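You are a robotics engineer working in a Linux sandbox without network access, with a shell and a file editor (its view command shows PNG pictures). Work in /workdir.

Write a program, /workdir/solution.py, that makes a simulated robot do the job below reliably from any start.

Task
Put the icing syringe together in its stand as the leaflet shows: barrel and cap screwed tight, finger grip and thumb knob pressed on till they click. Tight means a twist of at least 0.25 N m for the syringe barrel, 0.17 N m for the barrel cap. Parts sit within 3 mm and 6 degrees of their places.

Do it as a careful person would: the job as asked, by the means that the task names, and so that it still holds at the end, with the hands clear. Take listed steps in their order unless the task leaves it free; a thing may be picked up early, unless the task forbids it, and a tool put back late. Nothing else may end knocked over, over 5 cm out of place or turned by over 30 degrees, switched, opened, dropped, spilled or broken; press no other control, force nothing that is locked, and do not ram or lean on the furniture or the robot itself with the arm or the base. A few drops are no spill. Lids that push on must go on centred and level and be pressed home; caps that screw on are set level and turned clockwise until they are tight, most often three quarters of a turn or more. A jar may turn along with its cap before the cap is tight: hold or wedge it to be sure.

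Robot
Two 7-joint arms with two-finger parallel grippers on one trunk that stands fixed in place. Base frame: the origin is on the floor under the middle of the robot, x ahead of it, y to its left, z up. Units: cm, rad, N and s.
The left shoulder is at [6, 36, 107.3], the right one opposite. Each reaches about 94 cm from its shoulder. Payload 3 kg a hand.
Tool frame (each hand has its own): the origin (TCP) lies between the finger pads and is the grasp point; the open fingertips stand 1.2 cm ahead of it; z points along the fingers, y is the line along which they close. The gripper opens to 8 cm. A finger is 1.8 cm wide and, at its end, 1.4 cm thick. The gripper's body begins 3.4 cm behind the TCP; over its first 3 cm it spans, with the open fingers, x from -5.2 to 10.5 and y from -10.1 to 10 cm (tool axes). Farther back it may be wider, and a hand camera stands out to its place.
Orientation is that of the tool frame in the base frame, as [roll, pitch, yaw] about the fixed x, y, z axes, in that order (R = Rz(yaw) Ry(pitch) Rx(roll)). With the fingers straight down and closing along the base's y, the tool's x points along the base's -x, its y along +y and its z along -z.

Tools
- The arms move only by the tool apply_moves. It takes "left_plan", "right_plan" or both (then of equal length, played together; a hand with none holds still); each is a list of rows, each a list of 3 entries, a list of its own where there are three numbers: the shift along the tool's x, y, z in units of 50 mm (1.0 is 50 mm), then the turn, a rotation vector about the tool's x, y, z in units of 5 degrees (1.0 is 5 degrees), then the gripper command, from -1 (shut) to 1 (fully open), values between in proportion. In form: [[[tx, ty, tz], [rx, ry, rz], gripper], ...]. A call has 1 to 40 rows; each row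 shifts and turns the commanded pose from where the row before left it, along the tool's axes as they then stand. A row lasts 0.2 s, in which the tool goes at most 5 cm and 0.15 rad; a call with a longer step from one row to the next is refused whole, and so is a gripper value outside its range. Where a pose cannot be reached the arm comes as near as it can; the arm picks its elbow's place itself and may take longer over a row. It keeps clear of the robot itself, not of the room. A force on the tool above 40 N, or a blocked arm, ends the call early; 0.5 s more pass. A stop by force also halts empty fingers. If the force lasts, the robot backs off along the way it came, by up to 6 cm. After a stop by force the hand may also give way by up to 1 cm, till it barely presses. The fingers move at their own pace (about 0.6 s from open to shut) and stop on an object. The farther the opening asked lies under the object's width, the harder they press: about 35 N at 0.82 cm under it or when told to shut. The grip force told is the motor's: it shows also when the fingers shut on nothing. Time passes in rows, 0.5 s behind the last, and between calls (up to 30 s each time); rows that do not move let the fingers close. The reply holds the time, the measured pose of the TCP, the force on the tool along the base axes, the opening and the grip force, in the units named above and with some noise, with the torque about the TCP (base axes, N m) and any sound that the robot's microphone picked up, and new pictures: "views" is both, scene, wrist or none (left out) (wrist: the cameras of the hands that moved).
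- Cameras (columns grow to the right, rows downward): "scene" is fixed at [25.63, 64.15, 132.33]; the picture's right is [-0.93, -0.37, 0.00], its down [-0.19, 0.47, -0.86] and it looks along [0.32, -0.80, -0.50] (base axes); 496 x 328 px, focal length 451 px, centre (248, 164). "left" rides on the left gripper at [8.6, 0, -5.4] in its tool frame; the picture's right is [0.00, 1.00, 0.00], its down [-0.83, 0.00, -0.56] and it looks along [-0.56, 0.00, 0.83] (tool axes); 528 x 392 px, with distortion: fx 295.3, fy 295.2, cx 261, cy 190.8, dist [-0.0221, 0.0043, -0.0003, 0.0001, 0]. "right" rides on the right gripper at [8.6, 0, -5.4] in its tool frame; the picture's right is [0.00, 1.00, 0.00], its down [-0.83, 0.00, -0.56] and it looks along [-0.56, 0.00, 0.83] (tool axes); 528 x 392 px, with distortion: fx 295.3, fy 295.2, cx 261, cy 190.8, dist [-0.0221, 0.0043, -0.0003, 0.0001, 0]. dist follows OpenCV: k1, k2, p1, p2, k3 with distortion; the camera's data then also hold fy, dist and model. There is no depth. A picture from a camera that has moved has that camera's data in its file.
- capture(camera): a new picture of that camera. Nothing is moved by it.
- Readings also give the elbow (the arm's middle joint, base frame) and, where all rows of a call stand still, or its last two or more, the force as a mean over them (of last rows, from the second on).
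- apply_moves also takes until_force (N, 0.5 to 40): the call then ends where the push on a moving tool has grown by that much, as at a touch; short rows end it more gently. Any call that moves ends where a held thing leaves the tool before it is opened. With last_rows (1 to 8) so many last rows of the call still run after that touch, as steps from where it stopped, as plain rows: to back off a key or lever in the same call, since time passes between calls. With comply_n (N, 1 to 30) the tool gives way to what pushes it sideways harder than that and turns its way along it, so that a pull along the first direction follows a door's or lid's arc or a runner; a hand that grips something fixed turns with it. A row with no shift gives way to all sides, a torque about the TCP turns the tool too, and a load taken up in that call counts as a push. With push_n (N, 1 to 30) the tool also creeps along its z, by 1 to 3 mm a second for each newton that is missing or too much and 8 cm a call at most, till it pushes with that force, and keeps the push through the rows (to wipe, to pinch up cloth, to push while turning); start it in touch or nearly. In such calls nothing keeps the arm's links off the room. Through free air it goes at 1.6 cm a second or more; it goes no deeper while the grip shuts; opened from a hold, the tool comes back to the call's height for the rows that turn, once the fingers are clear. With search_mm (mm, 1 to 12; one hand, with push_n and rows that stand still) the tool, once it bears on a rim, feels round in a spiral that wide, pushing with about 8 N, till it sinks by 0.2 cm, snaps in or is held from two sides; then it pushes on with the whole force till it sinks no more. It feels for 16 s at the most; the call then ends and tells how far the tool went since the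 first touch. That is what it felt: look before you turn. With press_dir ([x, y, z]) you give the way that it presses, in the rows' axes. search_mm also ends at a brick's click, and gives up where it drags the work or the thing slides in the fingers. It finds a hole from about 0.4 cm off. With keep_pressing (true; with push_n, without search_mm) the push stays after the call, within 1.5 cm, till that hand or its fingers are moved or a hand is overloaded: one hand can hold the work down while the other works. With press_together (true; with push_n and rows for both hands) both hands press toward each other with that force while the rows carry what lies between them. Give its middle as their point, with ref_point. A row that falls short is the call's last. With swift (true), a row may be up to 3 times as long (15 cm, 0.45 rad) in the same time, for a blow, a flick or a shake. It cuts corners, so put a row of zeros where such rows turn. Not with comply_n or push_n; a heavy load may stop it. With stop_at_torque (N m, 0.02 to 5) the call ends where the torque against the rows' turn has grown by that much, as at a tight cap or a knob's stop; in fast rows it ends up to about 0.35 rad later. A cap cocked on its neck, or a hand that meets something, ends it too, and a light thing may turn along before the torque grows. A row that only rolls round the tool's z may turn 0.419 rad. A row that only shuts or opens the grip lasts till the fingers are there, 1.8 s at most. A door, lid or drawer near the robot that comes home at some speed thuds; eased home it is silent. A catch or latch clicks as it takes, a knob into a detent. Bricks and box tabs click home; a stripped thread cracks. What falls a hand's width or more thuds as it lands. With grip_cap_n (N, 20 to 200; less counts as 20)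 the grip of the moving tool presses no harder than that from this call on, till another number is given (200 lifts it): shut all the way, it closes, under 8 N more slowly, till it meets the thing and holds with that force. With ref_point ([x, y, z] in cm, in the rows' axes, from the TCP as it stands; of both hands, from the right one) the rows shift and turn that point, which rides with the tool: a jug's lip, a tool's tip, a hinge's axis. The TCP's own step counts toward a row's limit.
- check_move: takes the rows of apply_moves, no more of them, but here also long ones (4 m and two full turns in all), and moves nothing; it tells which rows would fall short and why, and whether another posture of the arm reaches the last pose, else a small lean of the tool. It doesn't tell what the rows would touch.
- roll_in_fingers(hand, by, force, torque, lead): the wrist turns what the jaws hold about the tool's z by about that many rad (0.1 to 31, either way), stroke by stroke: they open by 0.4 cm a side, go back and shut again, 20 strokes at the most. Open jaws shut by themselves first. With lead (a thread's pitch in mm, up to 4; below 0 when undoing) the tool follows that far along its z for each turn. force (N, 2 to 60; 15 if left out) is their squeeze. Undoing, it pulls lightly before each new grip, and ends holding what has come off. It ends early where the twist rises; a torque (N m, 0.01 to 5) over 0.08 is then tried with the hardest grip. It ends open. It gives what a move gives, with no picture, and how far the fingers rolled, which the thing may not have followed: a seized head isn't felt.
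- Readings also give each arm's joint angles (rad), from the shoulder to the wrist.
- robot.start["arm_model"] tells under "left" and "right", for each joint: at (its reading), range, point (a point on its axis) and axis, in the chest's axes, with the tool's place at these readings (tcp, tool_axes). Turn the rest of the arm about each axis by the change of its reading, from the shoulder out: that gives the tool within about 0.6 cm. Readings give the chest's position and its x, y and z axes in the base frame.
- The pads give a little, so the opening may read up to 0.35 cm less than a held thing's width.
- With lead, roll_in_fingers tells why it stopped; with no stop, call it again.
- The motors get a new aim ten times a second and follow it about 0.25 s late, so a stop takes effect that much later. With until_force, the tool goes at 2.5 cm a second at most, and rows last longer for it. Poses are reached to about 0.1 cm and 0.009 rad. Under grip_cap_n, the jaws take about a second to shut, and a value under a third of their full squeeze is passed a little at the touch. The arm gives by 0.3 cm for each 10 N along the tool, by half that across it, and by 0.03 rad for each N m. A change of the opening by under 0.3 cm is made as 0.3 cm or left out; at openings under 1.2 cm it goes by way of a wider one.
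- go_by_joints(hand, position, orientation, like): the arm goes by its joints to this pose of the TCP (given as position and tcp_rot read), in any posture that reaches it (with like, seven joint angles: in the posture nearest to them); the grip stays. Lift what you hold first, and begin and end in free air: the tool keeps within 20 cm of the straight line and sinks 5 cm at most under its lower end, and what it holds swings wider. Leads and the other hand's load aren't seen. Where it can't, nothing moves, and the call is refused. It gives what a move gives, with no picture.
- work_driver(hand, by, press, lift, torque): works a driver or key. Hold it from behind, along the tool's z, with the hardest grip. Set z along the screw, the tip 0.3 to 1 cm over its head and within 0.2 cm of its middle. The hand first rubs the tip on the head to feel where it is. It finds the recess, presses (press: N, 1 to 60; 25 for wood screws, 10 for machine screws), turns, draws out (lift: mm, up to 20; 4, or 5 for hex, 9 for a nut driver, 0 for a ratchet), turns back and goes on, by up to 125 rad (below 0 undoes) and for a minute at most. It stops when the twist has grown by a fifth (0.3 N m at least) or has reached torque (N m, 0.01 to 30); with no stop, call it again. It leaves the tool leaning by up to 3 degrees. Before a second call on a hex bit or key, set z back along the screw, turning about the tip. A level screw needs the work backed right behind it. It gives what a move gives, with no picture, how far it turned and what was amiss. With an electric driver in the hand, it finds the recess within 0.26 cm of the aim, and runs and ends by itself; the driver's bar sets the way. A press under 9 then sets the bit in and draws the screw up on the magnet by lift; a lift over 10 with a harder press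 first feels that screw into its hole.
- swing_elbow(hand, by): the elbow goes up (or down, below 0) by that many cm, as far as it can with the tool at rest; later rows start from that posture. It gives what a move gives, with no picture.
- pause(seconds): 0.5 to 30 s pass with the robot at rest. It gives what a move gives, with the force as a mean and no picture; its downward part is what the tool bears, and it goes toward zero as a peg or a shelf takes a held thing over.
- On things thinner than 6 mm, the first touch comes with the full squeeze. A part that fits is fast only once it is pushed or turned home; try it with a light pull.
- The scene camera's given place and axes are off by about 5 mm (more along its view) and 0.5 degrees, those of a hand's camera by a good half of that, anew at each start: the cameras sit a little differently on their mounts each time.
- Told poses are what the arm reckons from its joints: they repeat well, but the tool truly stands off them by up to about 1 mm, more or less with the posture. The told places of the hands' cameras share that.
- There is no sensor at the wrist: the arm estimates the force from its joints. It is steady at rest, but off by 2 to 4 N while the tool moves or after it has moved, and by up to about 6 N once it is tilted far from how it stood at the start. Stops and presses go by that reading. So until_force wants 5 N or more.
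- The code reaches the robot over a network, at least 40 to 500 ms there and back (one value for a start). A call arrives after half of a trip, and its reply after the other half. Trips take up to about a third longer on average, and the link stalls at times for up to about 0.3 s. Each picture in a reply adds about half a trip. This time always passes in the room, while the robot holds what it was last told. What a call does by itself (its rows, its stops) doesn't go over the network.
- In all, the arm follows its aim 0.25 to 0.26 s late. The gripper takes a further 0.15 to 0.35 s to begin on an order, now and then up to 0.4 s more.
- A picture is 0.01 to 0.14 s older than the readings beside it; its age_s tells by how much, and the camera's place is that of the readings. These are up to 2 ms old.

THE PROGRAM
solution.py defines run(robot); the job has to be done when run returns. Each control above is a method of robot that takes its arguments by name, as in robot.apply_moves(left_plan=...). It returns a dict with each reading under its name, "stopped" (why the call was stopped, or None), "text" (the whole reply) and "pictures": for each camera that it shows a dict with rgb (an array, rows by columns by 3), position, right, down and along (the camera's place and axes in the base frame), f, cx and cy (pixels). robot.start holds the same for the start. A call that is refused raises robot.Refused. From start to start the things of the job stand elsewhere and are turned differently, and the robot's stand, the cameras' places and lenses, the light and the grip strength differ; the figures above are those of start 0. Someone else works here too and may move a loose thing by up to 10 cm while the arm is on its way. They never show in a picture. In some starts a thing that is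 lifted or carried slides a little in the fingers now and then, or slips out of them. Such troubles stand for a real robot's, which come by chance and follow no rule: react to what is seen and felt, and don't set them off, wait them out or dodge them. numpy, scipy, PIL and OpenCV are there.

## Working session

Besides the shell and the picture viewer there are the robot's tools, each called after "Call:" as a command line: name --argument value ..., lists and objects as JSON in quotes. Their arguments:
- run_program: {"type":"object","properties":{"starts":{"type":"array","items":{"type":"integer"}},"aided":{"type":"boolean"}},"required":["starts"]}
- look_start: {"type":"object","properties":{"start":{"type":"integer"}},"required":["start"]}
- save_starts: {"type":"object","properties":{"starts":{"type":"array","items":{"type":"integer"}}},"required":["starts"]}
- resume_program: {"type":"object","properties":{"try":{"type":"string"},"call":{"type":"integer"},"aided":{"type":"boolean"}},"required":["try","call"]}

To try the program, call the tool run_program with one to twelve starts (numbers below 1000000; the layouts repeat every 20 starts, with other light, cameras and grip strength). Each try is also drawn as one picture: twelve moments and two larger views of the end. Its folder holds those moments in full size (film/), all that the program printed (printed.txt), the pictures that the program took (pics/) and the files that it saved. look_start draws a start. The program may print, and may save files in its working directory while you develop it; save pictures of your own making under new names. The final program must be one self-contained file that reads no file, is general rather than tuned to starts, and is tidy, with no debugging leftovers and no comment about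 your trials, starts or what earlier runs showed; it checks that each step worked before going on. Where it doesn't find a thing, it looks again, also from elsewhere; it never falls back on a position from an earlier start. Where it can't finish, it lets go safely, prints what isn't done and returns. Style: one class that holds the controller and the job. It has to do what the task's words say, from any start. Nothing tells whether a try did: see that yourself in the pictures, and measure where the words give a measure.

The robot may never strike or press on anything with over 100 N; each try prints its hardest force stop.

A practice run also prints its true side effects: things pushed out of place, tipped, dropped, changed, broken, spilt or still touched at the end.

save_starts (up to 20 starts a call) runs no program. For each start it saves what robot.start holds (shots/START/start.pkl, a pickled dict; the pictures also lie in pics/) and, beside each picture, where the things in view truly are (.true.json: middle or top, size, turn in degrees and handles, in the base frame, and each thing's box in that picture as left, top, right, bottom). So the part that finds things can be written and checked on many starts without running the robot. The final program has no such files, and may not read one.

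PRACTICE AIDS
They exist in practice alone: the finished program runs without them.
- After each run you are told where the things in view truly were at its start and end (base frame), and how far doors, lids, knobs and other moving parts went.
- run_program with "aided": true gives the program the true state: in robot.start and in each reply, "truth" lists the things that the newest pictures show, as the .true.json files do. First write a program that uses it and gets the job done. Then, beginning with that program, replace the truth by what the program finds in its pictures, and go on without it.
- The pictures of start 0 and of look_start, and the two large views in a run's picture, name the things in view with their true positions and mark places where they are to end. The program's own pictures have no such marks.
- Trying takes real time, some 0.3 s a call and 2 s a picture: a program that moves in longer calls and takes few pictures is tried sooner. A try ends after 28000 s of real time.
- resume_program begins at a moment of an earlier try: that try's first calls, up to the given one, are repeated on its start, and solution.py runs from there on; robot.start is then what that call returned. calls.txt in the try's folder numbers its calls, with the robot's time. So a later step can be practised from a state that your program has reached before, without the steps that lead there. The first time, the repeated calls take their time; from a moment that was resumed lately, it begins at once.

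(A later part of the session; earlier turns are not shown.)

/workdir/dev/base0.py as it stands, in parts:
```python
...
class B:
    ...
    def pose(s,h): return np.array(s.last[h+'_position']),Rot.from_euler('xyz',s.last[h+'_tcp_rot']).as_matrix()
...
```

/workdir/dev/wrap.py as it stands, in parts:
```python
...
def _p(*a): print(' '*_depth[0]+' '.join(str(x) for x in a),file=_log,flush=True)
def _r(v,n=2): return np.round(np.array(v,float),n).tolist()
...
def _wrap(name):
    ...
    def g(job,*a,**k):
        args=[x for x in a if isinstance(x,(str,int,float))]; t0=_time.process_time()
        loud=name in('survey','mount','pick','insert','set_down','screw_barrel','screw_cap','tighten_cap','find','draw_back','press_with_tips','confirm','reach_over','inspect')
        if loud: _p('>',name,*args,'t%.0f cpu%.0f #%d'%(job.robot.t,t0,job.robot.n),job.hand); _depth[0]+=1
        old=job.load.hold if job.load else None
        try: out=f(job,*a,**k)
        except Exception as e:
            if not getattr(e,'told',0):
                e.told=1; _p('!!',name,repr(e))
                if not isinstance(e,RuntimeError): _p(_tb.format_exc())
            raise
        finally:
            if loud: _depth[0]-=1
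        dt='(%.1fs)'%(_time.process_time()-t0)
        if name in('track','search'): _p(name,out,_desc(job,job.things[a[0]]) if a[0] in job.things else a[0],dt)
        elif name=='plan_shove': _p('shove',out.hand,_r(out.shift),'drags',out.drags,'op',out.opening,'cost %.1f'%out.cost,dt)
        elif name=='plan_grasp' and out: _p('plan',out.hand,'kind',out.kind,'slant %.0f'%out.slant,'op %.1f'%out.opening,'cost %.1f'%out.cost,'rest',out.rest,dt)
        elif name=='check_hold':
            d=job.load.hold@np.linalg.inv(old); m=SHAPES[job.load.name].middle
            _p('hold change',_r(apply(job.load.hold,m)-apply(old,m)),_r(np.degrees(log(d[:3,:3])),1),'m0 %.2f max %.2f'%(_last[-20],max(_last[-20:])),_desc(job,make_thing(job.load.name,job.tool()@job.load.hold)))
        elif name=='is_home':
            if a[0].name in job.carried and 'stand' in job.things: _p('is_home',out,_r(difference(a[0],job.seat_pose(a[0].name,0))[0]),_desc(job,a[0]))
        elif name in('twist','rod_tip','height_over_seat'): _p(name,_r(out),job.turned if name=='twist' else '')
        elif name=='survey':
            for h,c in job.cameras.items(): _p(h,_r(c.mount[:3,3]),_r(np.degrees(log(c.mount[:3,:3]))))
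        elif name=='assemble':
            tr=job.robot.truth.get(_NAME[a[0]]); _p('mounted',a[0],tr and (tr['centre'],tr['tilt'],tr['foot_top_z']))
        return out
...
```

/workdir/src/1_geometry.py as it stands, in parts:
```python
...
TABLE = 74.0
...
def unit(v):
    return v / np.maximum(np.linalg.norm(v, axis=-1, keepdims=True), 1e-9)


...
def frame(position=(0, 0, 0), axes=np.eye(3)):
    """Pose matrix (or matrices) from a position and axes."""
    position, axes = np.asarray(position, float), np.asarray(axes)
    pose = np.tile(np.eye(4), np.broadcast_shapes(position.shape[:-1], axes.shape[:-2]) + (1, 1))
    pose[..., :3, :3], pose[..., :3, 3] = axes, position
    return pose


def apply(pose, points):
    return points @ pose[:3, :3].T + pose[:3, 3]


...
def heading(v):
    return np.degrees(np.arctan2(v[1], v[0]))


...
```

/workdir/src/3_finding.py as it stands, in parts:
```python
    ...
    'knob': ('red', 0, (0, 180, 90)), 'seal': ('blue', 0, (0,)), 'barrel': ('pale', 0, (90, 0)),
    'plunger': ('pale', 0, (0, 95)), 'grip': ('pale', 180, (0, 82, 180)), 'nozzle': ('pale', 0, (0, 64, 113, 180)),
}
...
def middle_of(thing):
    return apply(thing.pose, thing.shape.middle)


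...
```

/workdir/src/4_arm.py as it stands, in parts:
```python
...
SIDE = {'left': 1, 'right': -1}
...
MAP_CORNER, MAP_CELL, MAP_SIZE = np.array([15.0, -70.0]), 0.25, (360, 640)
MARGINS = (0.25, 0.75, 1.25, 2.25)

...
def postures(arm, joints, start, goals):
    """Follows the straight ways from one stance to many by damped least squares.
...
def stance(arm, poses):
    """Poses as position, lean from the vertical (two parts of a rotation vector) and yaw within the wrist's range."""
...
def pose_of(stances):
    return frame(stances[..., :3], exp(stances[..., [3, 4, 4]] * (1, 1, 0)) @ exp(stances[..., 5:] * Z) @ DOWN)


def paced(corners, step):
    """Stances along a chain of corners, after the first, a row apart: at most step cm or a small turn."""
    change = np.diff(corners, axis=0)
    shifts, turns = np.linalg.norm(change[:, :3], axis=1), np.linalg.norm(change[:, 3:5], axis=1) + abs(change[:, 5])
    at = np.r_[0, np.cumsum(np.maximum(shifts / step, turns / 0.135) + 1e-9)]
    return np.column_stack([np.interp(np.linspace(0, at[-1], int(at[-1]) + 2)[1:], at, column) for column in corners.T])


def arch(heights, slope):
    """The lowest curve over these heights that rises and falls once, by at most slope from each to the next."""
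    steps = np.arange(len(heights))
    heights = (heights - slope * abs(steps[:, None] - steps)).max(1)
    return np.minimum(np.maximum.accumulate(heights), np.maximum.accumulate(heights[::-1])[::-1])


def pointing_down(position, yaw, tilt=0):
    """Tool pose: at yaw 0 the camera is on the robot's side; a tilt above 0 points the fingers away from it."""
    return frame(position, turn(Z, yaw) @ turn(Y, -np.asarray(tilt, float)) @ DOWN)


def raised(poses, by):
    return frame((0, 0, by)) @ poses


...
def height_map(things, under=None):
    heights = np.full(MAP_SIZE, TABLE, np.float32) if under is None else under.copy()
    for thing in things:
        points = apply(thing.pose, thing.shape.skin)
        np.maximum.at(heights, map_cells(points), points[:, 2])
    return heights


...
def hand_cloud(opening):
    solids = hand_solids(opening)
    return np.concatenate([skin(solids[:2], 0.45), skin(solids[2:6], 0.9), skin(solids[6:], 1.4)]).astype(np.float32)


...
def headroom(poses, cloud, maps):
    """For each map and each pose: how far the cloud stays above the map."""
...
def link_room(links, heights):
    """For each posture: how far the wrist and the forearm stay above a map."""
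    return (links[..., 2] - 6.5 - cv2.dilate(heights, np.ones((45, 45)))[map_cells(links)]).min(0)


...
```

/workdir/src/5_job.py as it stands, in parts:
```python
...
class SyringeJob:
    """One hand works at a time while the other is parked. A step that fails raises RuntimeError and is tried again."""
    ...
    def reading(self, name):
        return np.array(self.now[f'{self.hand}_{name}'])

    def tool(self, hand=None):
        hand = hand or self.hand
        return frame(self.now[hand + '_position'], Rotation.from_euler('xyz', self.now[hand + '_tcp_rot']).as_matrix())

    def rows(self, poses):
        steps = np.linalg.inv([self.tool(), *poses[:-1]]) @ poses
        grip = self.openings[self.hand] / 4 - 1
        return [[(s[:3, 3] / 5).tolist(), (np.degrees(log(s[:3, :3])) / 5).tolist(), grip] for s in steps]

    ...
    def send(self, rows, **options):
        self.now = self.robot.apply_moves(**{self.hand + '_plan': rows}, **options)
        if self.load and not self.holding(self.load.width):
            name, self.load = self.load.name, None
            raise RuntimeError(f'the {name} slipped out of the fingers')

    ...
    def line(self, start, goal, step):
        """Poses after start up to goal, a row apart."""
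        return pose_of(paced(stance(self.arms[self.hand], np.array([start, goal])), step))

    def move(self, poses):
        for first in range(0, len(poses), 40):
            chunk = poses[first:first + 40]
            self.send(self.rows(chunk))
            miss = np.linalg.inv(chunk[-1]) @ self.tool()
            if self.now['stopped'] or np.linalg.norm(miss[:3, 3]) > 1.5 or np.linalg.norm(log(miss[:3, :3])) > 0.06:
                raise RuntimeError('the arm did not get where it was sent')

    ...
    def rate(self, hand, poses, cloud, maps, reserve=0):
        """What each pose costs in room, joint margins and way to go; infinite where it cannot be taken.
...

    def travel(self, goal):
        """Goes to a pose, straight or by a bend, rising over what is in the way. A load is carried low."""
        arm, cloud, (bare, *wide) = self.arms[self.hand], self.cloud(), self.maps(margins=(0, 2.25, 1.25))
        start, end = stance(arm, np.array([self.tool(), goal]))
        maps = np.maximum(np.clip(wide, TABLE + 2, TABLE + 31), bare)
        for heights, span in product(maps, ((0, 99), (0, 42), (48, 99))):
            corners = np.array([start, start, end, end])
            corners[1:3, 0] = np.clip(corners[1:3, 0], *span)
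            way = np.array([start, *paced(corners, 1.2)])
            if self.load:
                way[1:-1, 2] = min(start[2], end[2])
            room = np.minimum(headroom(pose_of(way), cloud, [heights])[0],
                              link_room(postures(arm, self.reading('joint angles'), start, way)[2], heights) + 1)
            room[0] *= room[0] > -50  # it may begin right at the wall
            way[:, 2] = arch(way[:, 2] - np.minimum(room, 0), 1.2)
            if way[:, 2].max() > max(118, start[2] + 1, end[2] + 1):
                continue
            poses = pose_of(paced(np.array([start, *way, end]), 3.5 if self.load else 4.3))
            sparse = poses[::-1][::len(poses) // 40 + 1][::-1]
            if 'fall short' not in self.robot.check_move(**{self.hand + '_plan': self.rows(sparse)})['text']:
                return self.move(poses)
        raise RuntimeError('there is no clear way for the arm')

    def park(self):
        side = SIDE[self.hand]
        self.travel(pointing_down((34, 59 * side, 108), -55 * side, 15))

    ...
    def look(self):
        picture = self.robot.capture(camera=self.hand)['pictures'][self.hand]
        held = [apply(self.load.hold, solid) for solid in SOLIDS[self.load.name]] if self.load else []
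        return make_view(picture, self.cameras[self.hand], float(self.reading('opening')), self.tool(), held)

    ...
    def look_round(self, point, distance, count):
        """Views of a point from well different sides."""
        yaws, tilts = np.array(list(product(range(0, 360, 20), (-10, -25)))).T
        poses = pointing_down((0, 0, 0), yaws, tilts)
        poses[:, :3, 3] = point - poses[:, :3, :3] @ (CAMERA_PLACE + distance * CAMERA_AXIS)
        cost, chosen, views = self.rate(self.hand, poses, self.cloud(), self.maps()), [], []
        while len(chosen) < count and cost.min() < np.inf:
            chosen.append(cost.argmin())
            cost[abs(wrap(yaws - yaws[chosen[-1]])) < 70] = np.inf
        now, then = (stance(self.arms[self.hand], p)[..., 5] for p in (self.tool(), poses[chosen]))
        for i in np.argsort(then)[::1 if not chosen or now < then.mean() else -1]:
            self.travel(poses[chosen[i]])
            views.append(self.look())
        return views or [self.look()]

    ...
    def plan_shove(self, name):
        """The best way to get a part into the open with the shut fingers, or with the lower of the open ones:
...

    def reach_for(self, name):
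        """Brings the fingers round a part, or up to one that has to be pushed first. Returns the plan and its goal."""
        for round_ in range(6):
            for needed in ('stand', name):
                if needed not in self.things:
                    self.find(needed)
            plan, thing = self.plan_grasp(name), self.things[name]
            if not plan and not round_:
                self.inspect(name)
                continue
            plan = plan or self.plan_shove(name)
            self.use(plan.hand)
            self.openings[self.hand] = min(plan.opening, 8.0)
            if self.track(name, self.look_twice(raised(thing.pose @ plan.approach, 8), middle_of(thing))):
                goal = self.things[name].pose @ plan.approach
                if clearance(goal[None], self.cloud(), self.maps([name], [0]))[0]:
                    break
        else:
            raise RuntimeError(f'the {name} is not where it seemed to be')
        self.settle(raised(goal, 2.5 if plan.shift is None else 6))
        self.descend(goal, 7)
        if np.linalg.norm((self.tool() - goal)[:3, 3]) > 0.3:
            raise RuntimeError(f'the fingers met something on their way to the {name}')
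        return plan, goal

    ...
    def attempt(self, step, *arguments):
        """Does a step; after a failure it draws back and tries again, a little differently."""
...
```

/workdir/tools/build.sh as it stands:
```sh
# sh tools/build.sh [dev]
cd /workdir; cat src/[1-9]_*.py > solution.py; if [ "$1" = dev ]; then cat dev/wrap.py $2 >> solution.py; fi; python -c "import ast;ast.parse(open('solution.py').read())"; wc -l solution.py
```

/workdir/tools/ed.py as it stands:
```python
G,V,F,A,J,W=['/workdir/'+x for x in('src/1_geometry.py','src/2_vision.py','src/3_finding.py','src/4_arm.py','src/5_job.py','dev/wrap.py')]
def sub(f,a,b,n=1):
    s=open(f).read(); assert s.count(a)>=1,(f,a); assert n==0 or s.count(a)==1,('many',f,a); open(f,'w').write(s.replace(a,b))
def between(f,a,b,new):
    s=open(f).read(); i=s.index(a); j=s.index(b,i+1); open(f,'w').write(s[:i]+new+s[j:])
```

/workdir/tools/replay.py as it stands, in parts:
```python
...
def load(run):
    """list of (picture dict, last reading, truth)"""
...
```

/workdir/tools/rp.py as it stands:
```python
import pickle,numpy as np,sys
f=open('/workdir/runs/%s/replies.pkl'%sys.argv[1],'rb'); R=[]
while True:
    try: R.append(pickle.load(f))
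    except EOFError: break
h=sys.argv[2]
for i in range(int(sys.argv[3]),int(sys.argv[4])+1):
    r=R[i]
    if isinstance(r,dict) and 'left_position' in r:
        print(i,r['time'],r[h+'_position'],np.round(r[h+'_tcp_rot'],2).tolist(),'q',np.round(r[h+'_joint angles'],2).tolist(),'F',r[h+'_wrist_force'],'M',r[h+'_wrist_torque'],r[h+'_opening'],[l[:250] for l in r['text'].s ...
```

```bash
cd /workdir; cat src/2_vision.py
```

```text
# ---------------------------------------------------------------- pictures

AREA = np.array([(26.0, -52.0), (92.0, 78.0)])
CELL = 0.5
CELLS = np.stack(np.meshgrid(*(np.arange(a, b, CELL) for a, b in AREA.T), indexing='ij'), -1).astype(np.float32)


def table_cells(points):
    return tuple(((points[:, :2] - AREA[0]) / CELL).astype(int).clip(0, np.array(CELLS.shape[:2]) - 1).T)


def make_view(picture, camera, opening, tool, held=()):
    """A picture with its camera, and with the faces of the fingers and of the held solids, which screen part of it.
    camera.mount is the measured offset of the camera from its told place."""
    told = frame(picture['position'], square([picture['right'], picture['down'], picture['along']]))
    smooth = cv2.GaussianBlur(picture['rgb'], (0, 0), 0.7)
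    grain = 1.5 + 2.5 * np.median(abs(np.diff(smooth[::2, :, 1].astype(np.float32), axis=1)).clip(0.5))
    return Record(rgb=picture['rgb'], smooth=smooth, grain=grain, camera=camera, told=told, pose=told @ camera.mount,
                  tool=tool, opening=opening, screen=apply(tool, faces([*hand_solids(opening)[:2], *held])),
                  focus=np.array([picture['f'], picture['fy']]), centre=np.array([picture['cx'], picture['cy']]),
                  dist=picture['dist'])


def altered(record, **changes):
    return Record(**{**vars(record), **changes})


def from_tool(view):
    """The view as one of what the fingers hold, in the tool frame."""
    back = np.linalg.inv(view.tool)
    return altered(view, told=back @ view.told, pose=back @ view.pose, screen=faces(hand_solids(view.opening)[:2]))


def project(view, points):
    local = (points - view.pose[:3, 3]) @ view.pose[:3, :3]
    depth = np.maximum(local[..., 2], 1e-2)
    x, y = local[..., 0] / depth, local[..., 1] / depth
    r = np.minimum(x * x + y * y, 2)
    k1, k2, p1, p2, k3 = view.dist
    gain = 1 + r * (k1 + r * (k2 + r * k3))
    pixels = np.stack([x * gain + 2 * p1 * x * y + p2 * (r + 2 * x * x),
                       y * gain + 2 * p2 * x * y + p1 * (r + 2 * y * y)], -1)
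    return np.clip(pixels * view.focus + view.centre, -5000, 5000)


def sample(image, pixels, method=cv2.INTER_LINEAR):
    """Image values at a table of pixels; zero outside the image."""
    return cv2.remap(image, pixels.astype(np.float32), None, method)


def chroma(view):
    """Logarithms of red over green, of green over blue, and of the brightness."""
    red, green, blue = np.moveaxis(np.log(cv2.GaussianBlur(view.rgb.astype(np.float32), (0, 0), 0.9) + 4), -1, 0)
    return np.dstack([red - green, green - blue, np.maximum(red, green)])


def wood_chroma(views):
    """The table's colour as one camera shows it: the middle of the orange pixels."""
    pixels = np.concatenate([chroma(v)[:260:3, 120:400:3].reshape(-1, 3) for v in views])
    orange = pixels[(pixels[:, 1] > 0.6 * pixels[:, 0]) & (pixels[:, 2] > np.percentile(pixels[:, 2], 30))]
    return np.median(orange[orange[:, 1] > 0.7 * np.percentile(orange[:, 1], 80)], 0)


def colour_map(view, colour):
    """How far each pixel has a colour, from 0 to 1, judged against the table's wood."""
    redder, yellower, brighter = np.moveaxis(chroma(view) - view.camera.wood, -1, 0)
    red, blue, lit = ramp(redder, 0.12, 0.28), ramp(-redder, 0.42, 0.55), ramp(brighter, -1.6, -1.1)
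    other = ramp(-yellower, 0.09, 0.22)
    return {'red': red * ramp(redder - yellower, 0.3, 0.55), 'blue': blue, 'pale': other * (1 - red) * (1 - blue) * lit,
            'wood': (1 - other) * (1 - ramp(redder - yellower, 0.3, 0.55)) * lit}[colour].astype(np.float32)


def open_pixels(view, screens):
    """1 where neither the hand nor one of these sets of faces is in the way."""
    mask = np.ones(view.rgb.shape[:2], np.uint8)
    for quads in (view.screen, *screens):
        ahead = ((quads - view.pose[:3, 3]) @ view.pose[:3, 2] > 1).all(1)
        for corners in project(view, quads[ahead]).round().astype(np.int32):
            cv2.fillConvexPoly(mask, corners, 0)
    return cv2.erode(mask, np.ones((5, 5))).astype(np.float32)


def colour_layers(views, colour, screens):
    """A function of the height over the table: for each cell, how far the views show the colour there, and how many
    of them see it."""
    masks = [open_pixels(v, screens) for v in views]
    images, layers = [np.dstack([colour_map(v, colour) * m, m]) for v, m in zip(views, masks)], {}

    def layer(height):
        if height not in layers:
            points = np.dstack([CELLS, np.full(CELLS.shape[:2], TABLE + height, np.float32)])
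            total = sum(sample(image, project(v, points)) for v, image in zip(views, images))
            layers[height] = total[..., 0] / np.maximum(total[..., 1], 0.5), total[..., 1]
        return layers[height]
    return layer


def colour_match(layer, points, ground):
    """For each cell: how well a thing made of these points, standing there, fills a patch of its colour."""
    cells = np.round(points[:, :2] / CELL).astype(int)
    reach = abs(cells).max() + 4
    footprint = np.zeros((2 * reach + 1,) * 2, np.uint8)
    footprint[tuple((cells + reach).T)] = 1
    surround = np.float32(cv2.dilate(footprint, np.ones((7, 7))) - cv2.dilate(footprint, np.ones((3, 3))))
    step = CELL * np.ceil(np.ptp(points[:, 2]) / 5)
    heights, filled, seen = np.round(points[:, 2] / step) * step, 0, 0
    for height in np.unique(heights):
        kernel = np.zeros_like(surround)
        np.add.at(kernel, tuple((cells[heights == height] + reach).T), 1 / len(points))
        share, count = layer(height)
        filled = filled + cv2.filter2D(share, -1, kernel, borderType=cv2.BORDER_CONSTANT)
        seen = seen + cv2.filter2D(np.minimum(count, 1), -1, kernel, borderType=cv2.BORDER_CONSTANT)
    return filled / np.maximum(seen, 0.7) - 0.85 * cv2.filter2D(layer(ground)[0], -1, surround / surround.sum())


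def hidden(points, eye, quads):
    """Which points lie behind one of these faces."""
    corners = (quads - eye).astype(np.float32)
    normals = unit(np.cross(corners[:, 2] - corners[:, 0], corners[:, 3] - corners[:, 1]))
    depth = (normals * corners[:, 0]).sum(1)
    corners, normals, depth = corners[depth < 0], normals[depth < 0], depth[depth < 0]
    rays = (points - eye).astype(np.float32).T
    sides = np.cross(corners, np.roll(corners, -1, 1)).reshape(-1, 3)
    within = (sides @ rays <= 0).reshape(len(corners), 4, -1).all(1)
    return (within & (normals @ rays < depth[:, None] - 0.06)).any(0)


def in_sight(points, view, others):
    """Which points lie in the picture, and behind neither the hand nor one of the other things."""
    eye, pixels, blocking = view.pose[:3, 3], project(view, points), [view.screen]
    inside = ((pixels > 6) & (pixels < np.array(view.rgb.shape[1::-1]) - 7)).all(1)
    if inside.any():
        for other in others:
            middle = apply(other.pose, other.shape.middle) - eye
            if np.linalg.norm(np.cross(unit(points[inside] - eye), middle), axis=1).min() < other.shape.radius:
                blocking.append(apply(other.pose, other.shape.faces))
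        inside[inside] = ~hidden(points[inside], eye, np.concatenate(blocking))
    return inside


def outline(thing, view, others):
    """The edge points of a thing that a view should show, and what share of its edges that is."""
    eye, model = view.pose[:3, 3], thing.shape
    front = np.einsum('ikj,ij->ik', model.normals, apply(np.linalg.inv(thing.pose), eye) - model.at) > 0
    index = np.flatnonzero((front[:, 0] != front[:, 1]) | (model.sharp & front[:, 0]))
    index = index[~hidden(apply(thing.pose, model.at[index]), eye, apply(thing.pose, model.faces))]
    shown = in_sight(apply(thing.pose, model.at[index]), view, [other for other in others if other is not thing])
    return index[shown], shown.sum() / max(len(index), 1)


def edge_offsets(thing, view, index, spread):
    """For edge points of the model: how far the picture's edge lies off (px), how sure that is, the length that each
    point stands for, and how the offset changes as the point shifts."""
    points = apply(thing.pose, thing.shape.at[index])
    pixels = project(view, points)
    slope = np.stack([project(view, points + 0.01 * axis) - pixels for axis in (X, Y, Z)], -1) / 0.01
    tangent = np.einsum('nij,nj->ni', slope, thing.shape.along[index] @ thing.pose[:3, :3].T)
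    length, tangent = np.minimum(np.linalg.norm(tangent, axis=1) / 4, 1), unit(tangent)
    normal, steps = tangent[:, ::-1] * (1, -1), np.arange(-np.ceil(2 * spread + 1.5), 2 * spread + 1.6, 0.5)
    line = pixels[:, None] + normal[:, None] * steps[:, None]
    profile = sum(sample(view.smooth, line + side * tangent[:, None], cv2.INTER_CUBIC).astype(np.float32)
                  for side in (-1.5, -0.5, 0.5, 1.5)) / 4
    change = profile[:, 2:] - profile[:, :-2]
    strength = np.sqrt((change ** 2).sum(-1) + 4 * ((change - change.mean(-1, keepdims=True)) ** 2).sum(-1))
    before, here, after = strength[:, :-2], strength[:, 1:-1], strength[:, 2:]
    offsets = steps[2:-2] + 0.25 * np.clip((after - before) / np.maximum(2 * here - before - after, 1e-3), -1, 1)
    weights = (here >= before) * (here > after) * here ** 2 / (here ** 2 + (3 * view.grain) ** 2)
    weights = weights * np.exp(-offsets ** 2 / (2 * spread ** 2))
    total = weights.sum(1)
    return ((weights * offsets).sum(1) / np.maximum(total, 1e-9), weights.max(1), length,
            np.einsum('ni,nij->nj', normal, slope))


def fit(things, views, others=(), spreads=(4, 3, 2, 1.5, 1, 0.8), cameras=()):
    """Moves the things, and the mounts of these cameras, till the models' edges lie on those in the pictures.

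    thing.slack tells how far each shift (cm) and turn (degrees) may be off. Afterwards thing.match is
    the share of its edges that the pictures bear out, and thing.shown the share that they show at best."""
    slack = np.concatenate([t.slack for t in things] + [(0.3, 0.3, 0.3, 0.4, 0.4, 0.4)] * len(cameras)).reshape(-1, 6)
    prior = 1 / (slack * ((1,) * 3 + (np.pi / 180,) * 3)).ravel() ** 2
    moved, outlines = np.zeros(len(prior)), {}
    for round_, spread in enumerate((*spreads, None)):
        if round_ in (0, 3):
            outlines = {(i, j): outline(thing, view, (*things, *others))
                        for i, thing in enumerate(things) for j, view in enumerate(views)}
        normal, pull, borne = np.diag(prior), -prior * moved, np.zeros((len(things), 2))
        for (i, j), (index, _) in outlines.items():
            if len(index) < 4:
                continue
            thing, view = things[i], views[j]
            offset, sure, length, slope = edge_offsets(thing, view, index, spread or 1.0)
            borne[i] += sure @ length, length.sum()
            points, rows = apply(thing.pose, thing.shape.at[index]), np.zeros((len(index), len(slack), 6))
            rows[:, i] = np.c_[slope, np.cross(points - apply(thing.pose, thing.shape.middle), slope)]
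            for k, camera in enumerate(cameras, len(things)):
                if camera is view.camera:
                    eye, axes = view.pose[:3, 3], view.pose[:3, :3]
                    rows[:, k] = -np.c_[slope @ axes, np.cross(points - eye, slope) @ axes]
            rows, weight = rows.reshape(len(index), -1), length * sure / (sure + 0.2) / (spread or 1.0) ** 2
            normal, pull = normal + rows.T @ (rows * weight[:, None]), pull + rows.T @ (weight * offset)
        if spread is None:
            break
        step = np.linalg.solve(normal, pull)
        moved, step = moved + step, step.reshape(-1, 6)
        for thing, change in zip(things, step):
            middle = apply(thing.pose, thing.shape.middle)
            thing.pose = frame(middle + change[:3], exp(change[3:])) @ frame(-middle) @ thing.pose
        for camera, change in zip(cameras, step[len(things):]):
            camera.mount = camera.mount @ frame(change[:3], exp(change[3:]))
        for view in views:
            view.pose = view.told @ view.camera.mount
    for i, thing in enumerate(things):
        thing.match = borne[i, 0] / max(borne[i, 1], 10)
        thing.shown = max(outlines[i, j][1] for j in range(len(views)))
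```

```bash
cd /workdir; cp -r src old/src_039; python - <<'E'
exec(open('/workdir/tools/ed.py').read())
between(J,"    def travel(self, goal):","    def park(self):",'''    def way_to(self, goal):
        """Poses that lead to a goal, straight or by a bend, rising over what is in the way; a load is carried low.
        Returns them, or None, and whether the arm would get there from another posture."""
        arm, cloud, (bare, *wide) = self.arms[self.hand], self.cloud(), self.maps(margins=(0, 2.25, 1.25))
        start, end = stance(arm, np.array([self.tool(), goal]))
        maps, verdict = np.maximum(np.clip(wide, TABLE + 2, TABLE + 31), bare), ''
        for heights, span in product(maps, ((0, 99), (0, 42), (48, 99))):
            corners = np.array([start, start, end, end])
            corners[1:3, 0] = np.clip(corners[1:3, 0], *span)
            way = np.array([start, *paced(corners, 1.2)])
            if self.load:
                way[1:-1, 2] = min(start[2], end[2])
            room = np.minimum(headroom(pose_of(way), cloud, [heights])[0],
                              link_room(postures(arm, self.reading('joint angles'), start, way)[2], heights) + 1)
            room[0] *= room[0] > -50  # it may begin right at the wall
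            way[:, 2] = arch(way[:, 2] - np.minimum(room, 0), 1.2)
            if way[:, 2].max() > max(118, start[2] + 1, end[2] + 1):
                continue
            poses = pose_of(paced(np.array([start, *way, end]), 3.5 if self.load else 4.3))
            sparse = poses[::-1][::len(poses) // 40 + 1][::-1]
            verdict = self.robot.check_move(**{self.hand + '_plan': self.rows(sparse)})['text']
            if 'fall short' not in verdict:
                return poses, True
        return None, 'another posture' in verdict

    def unwind(self):
        """Goes up as far as it can, and there brings the joints back from their ends to an easy posture."""
        self.send(self.rows(self.line(self.tool(), raised(self.tool(), max(0, 114 - self.tool()[2, 3])), 2)))
        if apply(self.tool(), self.cloud())[:, 2].min() > height_map(self.things.values()).max() + 5:
            self.now = self.robot.go_by_joints(hand=self.hand, position=[45, 30 * SIDE[self.hand], 114],
                                               orientation=[np.pi, 0, np.pi], like=EASY_POSTURE)

    def travel(self, goal, needed=True):
        """Goes to a pose, and tells whether it did; only one that is not needed may be left out."""
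        poses, reachable = self.way_to(goal)
        if poses is None and reachable and needed:
            self.unwind()
            poses = self.way_to(goal)[0]
        if poses is not None:
            self.move(poses)
        elif needed:
            raise RuntimeError('there is no clear way for the arm')
        return poses is not None

''')
sub(J,'''            self.travel(poses[chosen[i]])
            views.append(self.look())
        return views or''','''            if self.travel(poses[chosen[i]], needed=False):
                views.append(self.look())
        return views or''')
sub(A,"MARGINS = (0.25","EASY_POSTURE = [0, -0.3, 0, 2.4, 0, 1, 0]\nMARGINS = (0.25")
sub(F,"(0, 82, 180)), 'nozzle': ('pale', 0, (0, 64, 113, 180)),","(0, 82, 127, 180)),\n    'nozzle': ('pale', 0, (0, 64, 113, 180)),")
sub(J,"    def reach_for(self, name):",'''    def plan_tipping(self, name):
        """No grasp fits the finger grip on its edge; a rising push with the shut fingers tips it onto its bottom."""
        thing, cloud, maps, plans = self.things[name], hand_cloud(0), self.maps([name]), []
        if name != 'grip' or abs(thing.pose[2, 2]) > 0.8:
            return None
        ahead = -unit(thing.pose[:3, 2] * (1, 1, 0))
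        start, way = (*(middle_of(thing) - 3.4 * ahead)[:2], TABLE + 1.9), 5.5 * ahead + 2 * Z
        poses = pointing_down(start, heading(ahead) + np.arange(0, 360, 90))
        for hand in SIDE:
            costs = sum(self.rate(hand, frame(share * way) @ poses, cloud, maps) for share in (0, 0.5, 1))
            plans += [Record(hand=hand, approach=np.linalg.inv(thing.pose) @ pose, opening=0, shift=way, drags=False,
                             cost=cost + 3 * (i % 2)) for i, (pose, cost) in enumerate(zip(poses, costs)) if cost < np.inf]
        return min(plans, key=lambda plan: plan.cost, default=None)

    def reach_for(self, name):''')
sub(J,"plan = plan or self.plan_shove(name)","plan = plan or self.plan_tipping(name) or self.plan_shove(name)")
sub(W,"elif name=='plan_shove':","elif name=='unwind': _p('UNWOUND',_r(job.tool()[:3,3]),job.now[job.hand+'_joint angles'])\n        elif name in('plan_shove','plan_tipping') and out:")
sub(W,"_p('shove',out.hand","_p(name,out.hand")
E
cat > dev/t_pick.py <<'E'

# ---- practice only: survey, then pick one part up
def _run(robot):
    job=SyringeJob(robot); job.attempt(job.survey)
    name=os.environ.get('X') or _PART
    job.attempt(job.pick,name); _p('PICKED',job.load.rest)
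import os
E
python - <<'E'
import pickle
f=open('/workdir/runs/039_start84/replies.pkl','rb'); R=[]
while True:
    try: R.append(pickle.load(f))
    except EOFError: break
print(list(R[0].keys())); print(list(R[733].keys()) if isinstance(R[733],dict) else R[733])
E
ls runs | tail -30; grep -l "resum" runs/*/printed.txt | head
```

```text
['stopped', 'text', 'time', 'left_position', 'left_tcp_rot', 'left_wrist_force', 'left_wrist_torque', 'left_opening', 'left_gripper_force', 'left_joint angles', 'left_elbow', 'right_position', 'right_tcp_rot', 'right_wrist_force', 'right_wrist_torque', 'right_opening', 'right_gripper_force', 'right_joint angles', 'right_elbow', 'chest position', 'chest axes', 'truth', 'pictures', 'arm_model']
['stopped', 'text', 'taken', 'truth', 'pictures']
033_start65
033_start75
034_start61
034_start66
034_start67
034_start68
034_start69
034_start70
035_start211
035_start212
035_start213
035_start214
035_start216
035_start217
036_start213
036_start78
036_start79
037_start71
037_start73
037_start78
037_start80
038_start220
038_start221
038_start222
038_start223
038_start224
038_start225
039_start81
039_start84
039_start86
```

```bash
cd /workdir; sed -n 718,726p runs/039_start84/calls.txt; sed -n 855,860p runs/039_start84/calls.txt; cat > dev/t_pick.py <<'E'

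# ---- practice only: resumed; survey, then pick one part up
def _resumed(robot,tr):
    first=_pickle.load(open('/workdir/runs/%s/replies.pkl'%tr,'rb'))
    robot.start={**first,**robot.start}
    return SyringeJob(robot)
def _run(robot):
    job=_resumed(robot,_TRY); job.attempt(job.survey)
    job.attempt(job.pick,_PART); _p('PICKED',job.load.rest)
E
echo "_TRY,_PART='039_start86','ring'" > /tmp/x.py; cat dev/t_pick.py /tmp/x.py > /tmp/hook.py; sh tools/build.sh dev /tmp/hook.py; awk 'length>120' src/*.py
```

```text
718 1181.0 s apply_moves
719 1182.5 s apply_moves
720 1183.8 s apply_moves
721 1185.3 s apply_moves
722 1185.5 s check_move
723 1188.0 s apply_moves
724 1188.2 s capture
725 1188.6 s check_move
726 1190.0 s apply_moves
855 1391.2 s check_move
856 1393.5 s apply_moves
857 1394.6 s apply_moves
858 1396.9 s apply_moves
859 1397.2 s check_move
860 1400.5 s apply_moves
1871 solution.py
                             cost=cost + 3 * (i % 2)) for i, (pose, cost) in enumerate(zip(poses, costs)) if cost < np.inf]
```

Call:
resume_program --try "039_start86" --call 54 --aided true

```text
start 86: the program ran to its end; ended at 237 s after 97 calls; force stops 0; side effects: sy ring is still touched; picture: runs/040_start86/film.png
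truly, at the start (base frame, cm): syringe stand middle [52.4, -4.1, 77.2], turned -87.0 degrees; nozzle ring middle [39.2, 2.2, 75.1], turned -164.0 degrees; star nozzle middle [44.0, 26.4, 76.8], turned 112.0 degrees; silicone seal middle [54.5, 17.1, 78.4], turned -90.0 degrees; syringe plunger middle [42.0, -28.5, 80.7], turned 122.0 degrees; syringe barrel middle [51.0, -20.5, 76.0], turned 127.0 degrees; barrel cap middle [39.5, -8.9, 75.4], turned -133.0 degrees; finger grip middle [42.3, 14.4, 75.3], turned 36.0 degrees; thumb knob middle [68.1, -24.4, 74.9], turned 171.0 degrees; nozzle holder middle [54.5, 13.5, 76.2], turned -90.0 degrees; syringe leaflet middle [69.9, 7.3, 88.3], turned -84.0 degrees; roller cage middle [49.5, 38.4, 74.9], turned -72.0 degrees; bronze bush middle [42.0, 47.5, 74.9], turned -90.0 degrees; turntable leaflet middle [71.8, 52.5, 88.3], turned -90.0 degrees
truly, at the end (base frame, cm): syringe stand middle [52.4, -4.1, 77.2], turned -87.0 degrees; nozzle ring middle [39.2, 2.1, 78.0], turned -160.0 degrees; star nozzle middle [44.0, 26.4, 76.8], turned 112.0 degrees; silicone seal middle [54.5, 17.1, 78.4], turned -90.0 degrees; syringe plunger middle [42.0, -28.5, 80.7], turned 122.0 degrees; syringe barrel middle [51.0, -20.5, 76.0], turned 127.0 degrees; barrel cap middle [39.5, -8.9, 75.4], turned -133.0 degrees; finger grip middle [42.3, 14.4, 75.3], turned 36.0 degrees; thumb knob middle [68.1, -24.4, 74.9], turned 171.0 degrees; nozzle holder middle [54.5, 13.5, 76.2], turned -90.0 degrees; syringe leaflet middle [69.9, 7.3, 88.3], turned -84.0 degrees; roller cage middle [49.5, 38.4, 74.9], turned -72.0 degrees
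```

```bash
cd /workdir; head -30 runs/040_start86/log.txt | cut -c1-200; tail -8 runs/040_start86/log.txt | cut -c1-200; python tools/rp.py 040_start86 right 0 12 x | cut -c1-330
```

```text
> survey t109 cpu1 #0 right
 #1 check (row 7: joint 5, 6, 7 at its end (1 is at the shoulder); short by 2.2 cm and 0.017 rad; another posture of the arm reach
 #2 check (row 7: joint 5, 6, 7 at its end (1 is at the shoulder); short by 2.2 cm and 0.017 rad; another posture of the arm reach
 #3 check (row 8: joint 6, 7 at its end (1 is at the shoulder); short by 4.4 cm and 0.035 rad; another posture of the arm reaches 
 #4 check (row 7: joint 5, 6, 7 at its end (1 is at the shoulder); short by 2.2 cm and 0.017 rad; another posture of the arm reach
 #5 check (row 7: joint 5, 6, 7 at its end (1 is at the shoulder); short by 2.2 cm and 0.017 rad; another posture of the arm reach
 #6 check (row 8: joint 6, 7 at its end (1 is at the shoulder); short by 4.4 cm and 0.035 rad; another posture of the arm reaches 
 REFUSED go_by_joints it found no way there; nothing moved
 !! unwind Refused('it found no way there; nothing moved')
 Traceback (most recent call last):
  File "solution.py", line 1827, in g
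    try: out=f(job,*a,**k)
             ~^^^^^^^^^^^^
  File "solution.py", line 985, in unwind
    self.now = self.robot.go_by_joints(hand=self.hand, position=[45, 30 * SIDE[self.hand], 114],
               ~~~~~~~~~~~~~~~~~~~~~~~^^^^^^^^^^^^^^^^^^^^^^^^^^^^^^^^^^^^^^^^^^^^^^^^^^^^^^^^^^
  File "solution.py", line 1803, in call
    try: rep=getattr(s.r,name)(**k)
             ~~~~~~~~~~~~~~~~~^^^^^
Refused: it found no way there; nothing moved

> draw_back t111 cpu1 #8 right
> survey t112 cpu1 #9 right
 plan left kind 0 slant 0 op 6.2 cost 0.4 rest None (0.2s)
 #88 picture 20
 #91 picture 21
 track True ring at [39.32, 2.12, 75.02] tilt 0.0 yaw 79.5 m 0.66 sh 1.00 | true [39.3, 2.1, 75.1] t0 y-160 (0.1s)
 #95 t234 {'until_force': 7} [39.23, 2.13, 76.36] F [-0.9, 0.6, -0.2] op 6.25 0.1  
 #96 t236 {'grip_cap_n': 30} [39.23, 2.14, 76.35] F [-0.9, 0.6, -0.2] op 4.95 26.7  
PICKED None
END t237 cpu34 pics 21
0 108.8 [39.22, 1.84, 91.27] [-3.14, 0.52, -1.98] q [-0.24, 0.52, 1.29, 2.3, 1.93, -0.39, -2.33] F [0.0, 2.3, -1.2] M [-0.03, -0.32, -0.06] 6.2 ["right joints allow a turn about the tool's z of: [5.236, -1.396]"]
7 111.4 [39.1, 1.66, 104.66] [-3.13, 0.53, -1.98] q [-0.5, 0.3, 1.45, 2.02, 2.86, -0.57, -3.24] F [0.9, 2.7, -1.3] M [-0.13, -0.3, 0.05] 8.0 ['right hand out of reach, approached as far as the arm can: row 8 (row 8: joint 5, 6 at its end (1 is at the shoulder); short by 1.8 cm and 0.017 rad)', "right joints allow a turn about th
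9 112.3 [39.04, 1.56, 104.82] [-3.13, 0.53, -1.98] q [-0.52, 0.29, 1.46, 2.02, 2.86, -0.57, -3.24] F [1.1, 2.4, -1.4] M [0.03, -0.21, -0.05] 8.0 ['right hand out of reach, approached as far as the arm can: row 1 (row 1: joint 5, 6 at its end (1 is at the shoulder); short by 0.6 cm and 0.0 rad)', "right joints allow a turn about 
```

```bash
cd /workdir; sed -n 30,70p runs/040_start86/log.txt | cut -c1-200; python tools/rp.py 040_start86 right 9 30 x | cut -c1-430
```

```text
> survey t112 cpu1 #9 right
 #10 check (row 2: joint 5, 6 at its end (1 is at the shoulder); short by 3.1 cm and 0.035 rad; another posture of the arm reaches 
 #11 check (row 2: joint 5, 6 at its end (1 is at the shoulder); short by 3.1 cm and 0.035 rad; another posture of the arm reaches 
 #12 check (row 1: joint 5, 6 at its end (1 is at the shoulder); short by 2.8 cm and 0.017 rad; another posture of the arm reaches 
 #13 check (row 2: joint 5, 6 at its end (1 is at the shoulder); short by 3.1 cm and 0.035 rad; another posture of the arm reaches 
 #14 check (row 2: joint 5, 6 at its end (1 is at the shoulder); short by 3.1 cm and 0.035 rad; another posture of the arm reaches 
 #15 check (row 1: joint 5, 6 at its end (1 is at the shoulder); short by 2.8 cm and 0.017 rad; another posture of the arm reaches 
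 UNWOUND [45.0, -30.03, 114.02] [0.061, -0.515, 0.075, 2.4, 0.04, 1.258, 0.112]
 #22 picture 1
 #25 picture 2
 #28 picture 3
 #31 picture 4
 #36 picture 5
 #39 picture 6
 #42 picture 7
 #45 picture 8
 search True stand at [52.5, -4.09, 77.21] tilt 0.1 yaw 89.8 m 0.42 sh 1.00 | true [52.4, -4.1, 77.2] t0 y-87 (1.1s)
 search True ring at [39.07, 2.33, 75.05] tilt 0.0 yaw 76.8 m 0.43 sh 1.00 | true [39.2, 2.2, 75.1] t0 y-164 (5.7s)
 search True cap at [39.68, -8.79, 75.25] tilt 0.0 yaw 3.7 m 0.47 sh 1.00 | true [39.5, -8.9, 75.4] t0 y-133 (5.3s)
 search True knob at [68.13, -24.45, 74.93] tilt 0.0 yaw -4.0 m 0.62 sh 1.00 | true [68.1, -24.4, 74.9] t0 y171 (1.1s)
 #48 picture 9
 #51 picture 10
 #54 picture 11
 #59 picture 12
 #62 picture 13
 #65 picture 14
 search True ring at [39.15, 2.26, 75.02] tilt 0.0 yaw 76.6 m 0.66 sh 1.00 | true [39.2, 2.2, 75.1] t0 y-164 (1.7s)
 search True cap at [39.53, -8.88, 75.33] tilt 0.0 yaw 2.0 m 0.68 sh 1.00 | true [39.5, -8.9, 75.4] t0 y-133 (2.3s)
 search True knob at [68.15, -24.29, 74.92] tilt 0.0 yaw -0.8 m 0.72 sh 1.00 | true [68.1, -24.4, 74.9] t0 y171 (1.0s)
 search True barrel at [51.05, -20.45, 75.96] tilt 90.0 yaw -143.1 m 0.67 sh 1.00 | true [51.0, -20.5, 76.0] t90 y127 (1.5s)
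 search True plunger at [42.09, -28.44, 80.81] tilt 0.0 yaw 1.2 m 0.66 sh 1.00 | true [42.0, -28.5, 80.7] t0 y122 (1.2s)
 search True grip at [42.29, 14.47, 75.3] tilt 0.0 yaw 36.4 m 0.75 sh 1.00 | true [42.3, 14.4, 75.3] t0 y36 (2.8s)
 search True nozzle at [44.05, 26.49, 76.84] tilt 0.0 yaw -9.6 m 0.66 sh 1.00 | true [44.0, 26.4, 76.8] t0 y112 (2.6s)
 search True seal at [54.49, 17.19, 78.37] tilt 0.0 yaw 0.7 m 0.76 sh 1.00 | true [54.5, 17.1, 78.4] t0 y-90 (1.4s)
left [0.18, -0.04, 0.26] [0.06, -0.06, -0.26]
right [0.12, 0.04, -0.23] [-0.03, 0.03, -0.47]
> pick ring t184 cpu32 #65 left
 plan left kind 0 slant 0 op 6.2 cost 0.2 rest None (0.2s)
 #68 picture 15
 #71 picture 16
 track True ring at [39.18, 2.23, 75.02] tilt 0.0 yaw 76.6 m 0.67 sh 1.00 | true [39.2, 2.2, 75.1] t0 y-164 (0.1s)
9 112.3 [39.04, 1.56, 104.82] [-3.13, 0.53, -1.98] q [-0.52, 0.29, 1.46, 2.02, 2.86, -0.57, -3.24] F [1.1, 2.4, -1.4] M [0.03, -0.21, -0.05] 8.0 ['right hand out of reach, approached as far as the arm can: row 1 (row 1: joint 5, 6 at its end (1 is at the shoulder); short by 0.6 cm and 0.0 rad)', "right joints allow a turn about the tool's z of: [5.236, -0.524]"]
16 113.5 [39.06, 1.56, 104.91] [-3.13, 0.53, -1.98] q [-0.52, 0.29, 1.47, 2.02, 2.86, -0.58, -3.24] F [1.2, 2.0, -1.5] M [0.0, -0.23, 0.04] 8.0 ['right hand out of reach, approached as far as the arm can: row 1 (row 1: joint 5, 6 at its end (1 is at the shoulder); short by 1.7 cm and 0.0 rad)', "right joints allow a turn about the tool's z of: [5.236, -0.524]"]
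17 118.8 [45.0, -30.03, 114.02] [3.14, -0.0, -3.14] q [0.06, -0.52, 0.08, 2.4, 0.04, 1.26, 0.11] F [0.3, 1.0, -0.2] M [0.12, -0.11, -0.09] 8.0 []
19 121.5 [33.84, -58.99, 107.98] [-3.14, 0.26, -2.18] q [0.02, -0.78, -0.74, 2.6, -0.26, 1.16, -1.42] F [0.1, 1.7, -1.1] M [-0.08, -0.15, 0.0] 8.0 ["right joints allow a turn about the tool's z of: [4.712, -2.793]"]
21 124.1 [33.88, -58.89, 107.99] [-3.14, 0.26, -2.19] q [0.02, -0.78, -0.74, 2.6, -0.26, 1.16, -1.41] F [-0.9, 1.3, 0.0] M [0.2, -0.13, -0.17] 8.0 ["left joints allow a turn about the tool's z of: [2.269, -3.316]"]
24 125.7 [33.88, -58.9, 107.99] [-3.14, 0.26, -2.19] q [0.02, -0.78, -0.74, 2.6, -0.26, 1.16, -1.41] F [-0.6, 1.2, -0.1] M [0.19, -0.24, -0.08] 8.0 ["left joints allow a turn about the tool's z of: [2.443, -3.142]"]
27 127.2 [33.88, -58.92, 107.99] [-3.14, 0.26, -2.19] q [0.02, -0.78, -0.74, 2.6, -0.26, 1.16, -1.41] F [-0.2, 1.9, -0.6] M [0.11, -0.13, 0.11] 8.0 ["left joints allow a turn about the tool's z of: [2.793, -2.793]"]
30 128.8 [33.87, -58.9, 108.01] [-3.14, 0.26, -2.19] q [0.02, -0.78, -0.74, 2.6, -0.26, 1.16, -1.41] F [0.0, 1.7, -1.2] M [0.07, -0.09, 0.02] 8.0 ["left joints allow a turn about the tool's z of: [3.142, -2.793]"]
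```

```bash
cd /workdir; python - <<'E'
exec(open('/workdir/tools/ed.py').read())
between(J,"    def plan_tipping(self, name):","    def reach_for(self, name):",'''    def plan_tipping(self, name):
        """No grasp fits the finger grip on its edge; a rising push with the shut fingers tips it onto its bottom."""
        thing, cloud, maps = self.things[name], hand_cloud(0), self.maps([name])
        if name != 'grip' or abs(thing.pose[2, 2]) > 0.8:
            return None
        ahead = -unit(thing.pose[:3, 2] * (1, 1, 0))
        start, way = (*(middle_of(thing) - 3.4 * ahead)[:2], TABLE + 1.9), 5.5 * ahead + 2 * Z
        poses, plans = pointing_down(start, heading(ahead) + np.arange(0, 360, 90)), []
        for hand in SIDE:
            costs = sum(self.rate(hand, frame(share * way) @ poses, cloud, maps) for share in (0, 0.5, 1))
            plans += [Record(hand=hand, approach=np.linalg.inv(thing.pose) @ pose, opening=0, shift=way, drags=False,
                             cost=cost) for pose, cost in zip(poses, costs + (3, 0, 3, 0)) if cost < np.inf]
        return min(plans, key=lambda plan: plan.cost, default=None)

''')
E
echo "_TRY,_PART='039_start84','grip'" > /tmp/x.py; cat dev/t_pick.py /tmp/x.py > /tmp/hook.py; sh tools/build.sh dev /tmp/hook.py; awk 'length>120' src/*.py
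```

```text
1871 solution.py
```

```bash
cd /workdir; python - <<'E'
exec(open('/workdir/tools/ed.py').read())
sub(J,"costs + (3, 0, 3, 0)","costs + (0, 3, 0, 3)")
sub(J,"5.5 * ahead + 2 * Z","6.5 * ahead + 2.2 * Z")
E
sh tools/build.sh dev /tmp/hook.py
```

```text
1871 solution.py
```

Call:
resume_program --try "039_start84" --call 723 --aided true

```text
start 84: the program ran to its end; ended at 1428 s after 134 calls; force stops 1, the hardest at 44 N; side effects: sy grip is still touched; picture: runs/041_start84/film.png
truly, at the start (base frame, cm): syringe stand middle [61.6, 9.2, 77.2], turned -90.0 degrees; nozzle ring middle [52.2, 21.2, 75.1], turned -169.0 degrees; star nozzle middle [55.3, -6.4, 76.8], turned -63.0 degrees; silicone seal middle [65.6, 28.6, 78.4], turned -89.0 degrees; syringe plunger middle [64.5, -17.9, 80.7], turned 51.0 degrees; syringe barrel middle [64.5, -4.4, 76.0], turned 75.0 degrees; barrel cap middle [51.6, 6.2, 75.4], turned -90.0 degrees; finger grip middle [52.6, -17.6, 75.3], turned -159.0 degrees; thumb knob middle [49.1, -8.6, 74.9], turned -93.0 degrees; nozzle holder middle [65.6, 25.0, 76.2], turned -89.0 degrees; roller cage middle [59.5, 48.4, 74.9], turned -72.0 degrees; syringe leaflet middle [80.0, 7.5, 88.3], turned -91.0 degrees
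truly, at the end (base frame, cm): syringe stand middle [61.6, 9.0, 77.2], turned -99.0 degrees; nozzle ring middle [61.6, 9.1, 80.6], turned -39.0 degrees; star nozzle middle [61.6, 9.1, 79.8], turned -84.0 degrees; silicone seal middle [61.6, 9.1, 80.6], turned -103.0 degrees; syringe plunger middle [61.6, 9.1, 89.4], turned 141.0 degrees; syringe barrel middle [61.6, 9.1, 85.9], turned 54.0 degrees; barrel cap middle [61.6, 9.1, 91.1], turned -5.0 degrees; finger grip middle [64.5, -13.0, 78.4], turned -64.0 degrees; thumb knob middle [49.1, -8.6, 74.9], turned -93.0 degrees; syringe leaflet middle [80.0, 7.5, 88.3], turned -91.0 degrees; bronze bush middle [52.0, 57.5, 74.9], turned -90.0 degrees; nozzle holder middle [65.6, 25.0, 76.2], turned -89.0 degrees; roller cage middle [59.5, 48.4, 74.9], turned -72.0 degrees
```

```bash
cd /workdir; grep -v "picture" runs/041_start84/log.txt | cut -c1-230 | head -80; cat runs/041_start84/printed.txt
```

```text
> survey t1188 cpu2 #0 right
 search True stand at [61.61, 9.44, 77.19] tilt 0.0 yaw 80.4 m 0.41 sh 1.00 | true [61.6, 9.1, 77.2] t0 y-98 (1.3s)
 search False ring (4.8s)
 search False cap (5.6s)
 search True knob at [48.96, -8.5, 74.8] tilt 0.0 yaw -167.0 m 0.50 sh 1.00 | true [49.1, -8.6, 74.9] t0 y-93 (2.8s)
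 #44 t1258 {} [61.56, 10.08, 93.45] F [0.1, -1.6, 2.8] op 7.99 0.0 stopped in row 13 (left hand): the force on the tool passed its limit at 44 N (the readings are from after the stop); th 
 !! move RuntimeError('the arm did not get where it was sent')
> draw_back t1258 cpu18 #44 left
> survey t1261 cpu18 #45 left
 search True stand at [61.62, 9.43, 77.25] tilt 0.1 yaw 80.4 m 0.40 sh 1.00 | true [61.6, 9.0, 77.2] t0 y-99 (1.2s)
 search False ring (4.5s)
 search False cap (6.7s)
 search True knob at [48.96, -8.45, 74.72] tilt 0.0 yaw 7.0 m 0.54 sh 1.00 | true [49.1, -8.6, 74.9] t0 y-93 (2.8s)
 search False ring (4.8s)
 search False cap (5.8s)
 search True knob at [49.15, -8.52, 74.88] tilt 0.0 yaw 5.8 m 0.79 sh 1.00 | true [49.1, -8.6, 74.9] t0 y-93 (1.2s)
 search False barrel (5.8s)
 search False plunger (6.5s)
 search True grip at [60.59, -15.17, 75.09] tilt 127.0 yaw -59.9 m 0.71 sh 1.00 | true [60.6, -15.2, 75.1] t127 y-60 (3.0s)
 search False nozzle (5.4s)
 search True seal at [60.64, 61.95, 76.34] tilt 61.0 yaw 46.7 m 0.77 sh 0.47 | true [61.7, 9.4, 81.6] t23 y-102 (1.0s)
left [0.27, 0.09, 0.45] [-0.5, -0.3, -0.01]
right [-0.07, 0.02, 0.54] [-0.29, -0.07, 0.09]
> pick grip t1336 cpu69 #93 left
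 > inspect grip t1336 cpu69 #93 left
  search True grip at [60.56, -15.29, 75.0] tilt 127.0 yaw -59.7 m 0.74 sh 1.00 | true [60.6, -15.2, 75.1] t127 y-60 (2.5s)
 plan_tipping right [5.63, 3.26, 2.2] drags False op 0 cost 0.8 (0.1s)
 track True grip at [60.52, -15.34, 74.92] tilt 127.0 yaw -59.9 m 0.64 sh 1.00 | true [60.6, -15.2, 75.1] t127 y-60 (0.0s)
 #112 t1396 {'until_force': 7} [57.52, -17.06, 75.74] F [0.7, -0.8, 1.5] op 0.0 33.2  
 #113 t1401 {'until_force': 12} [63.17, -13.81, 78.03] F [0.2, -0.5, 1.2] op 0.0 33.2  
 > inspect grip t1404 cpu72 #115 right
  search True grip at [64.45, -12.99, 75.2] tilt 0.0 yaw 116.1 m 0.73 sh 1.00 | true [64.5, -13.0, 75.3] t0 y-64 (2.9s)
 plan right kind 0 slant 0 op 4.2 cost 3.3 rest None (0.1s)
 track True grip at [64.41, -13.0, 75.23] tilt 0.0 yaw 115.9 m 0.74 sh 1.00 | true [64.5, -13.0, 75.3] t0 y-64 (0.0s)
 #132 t1426 {'until_force': 7} [64.42, -12.89, 75.61] F [0.6, -0.6, 0.6] op 4.21 0.1  
 #133 t1427 {'grip_cap_n': 200} [64.41, -12.9, 75.62] F [0.6, -0.7, 0.5] op 2.89 43.2  
PICKED None
END t1428 cpu75 pics 36
```

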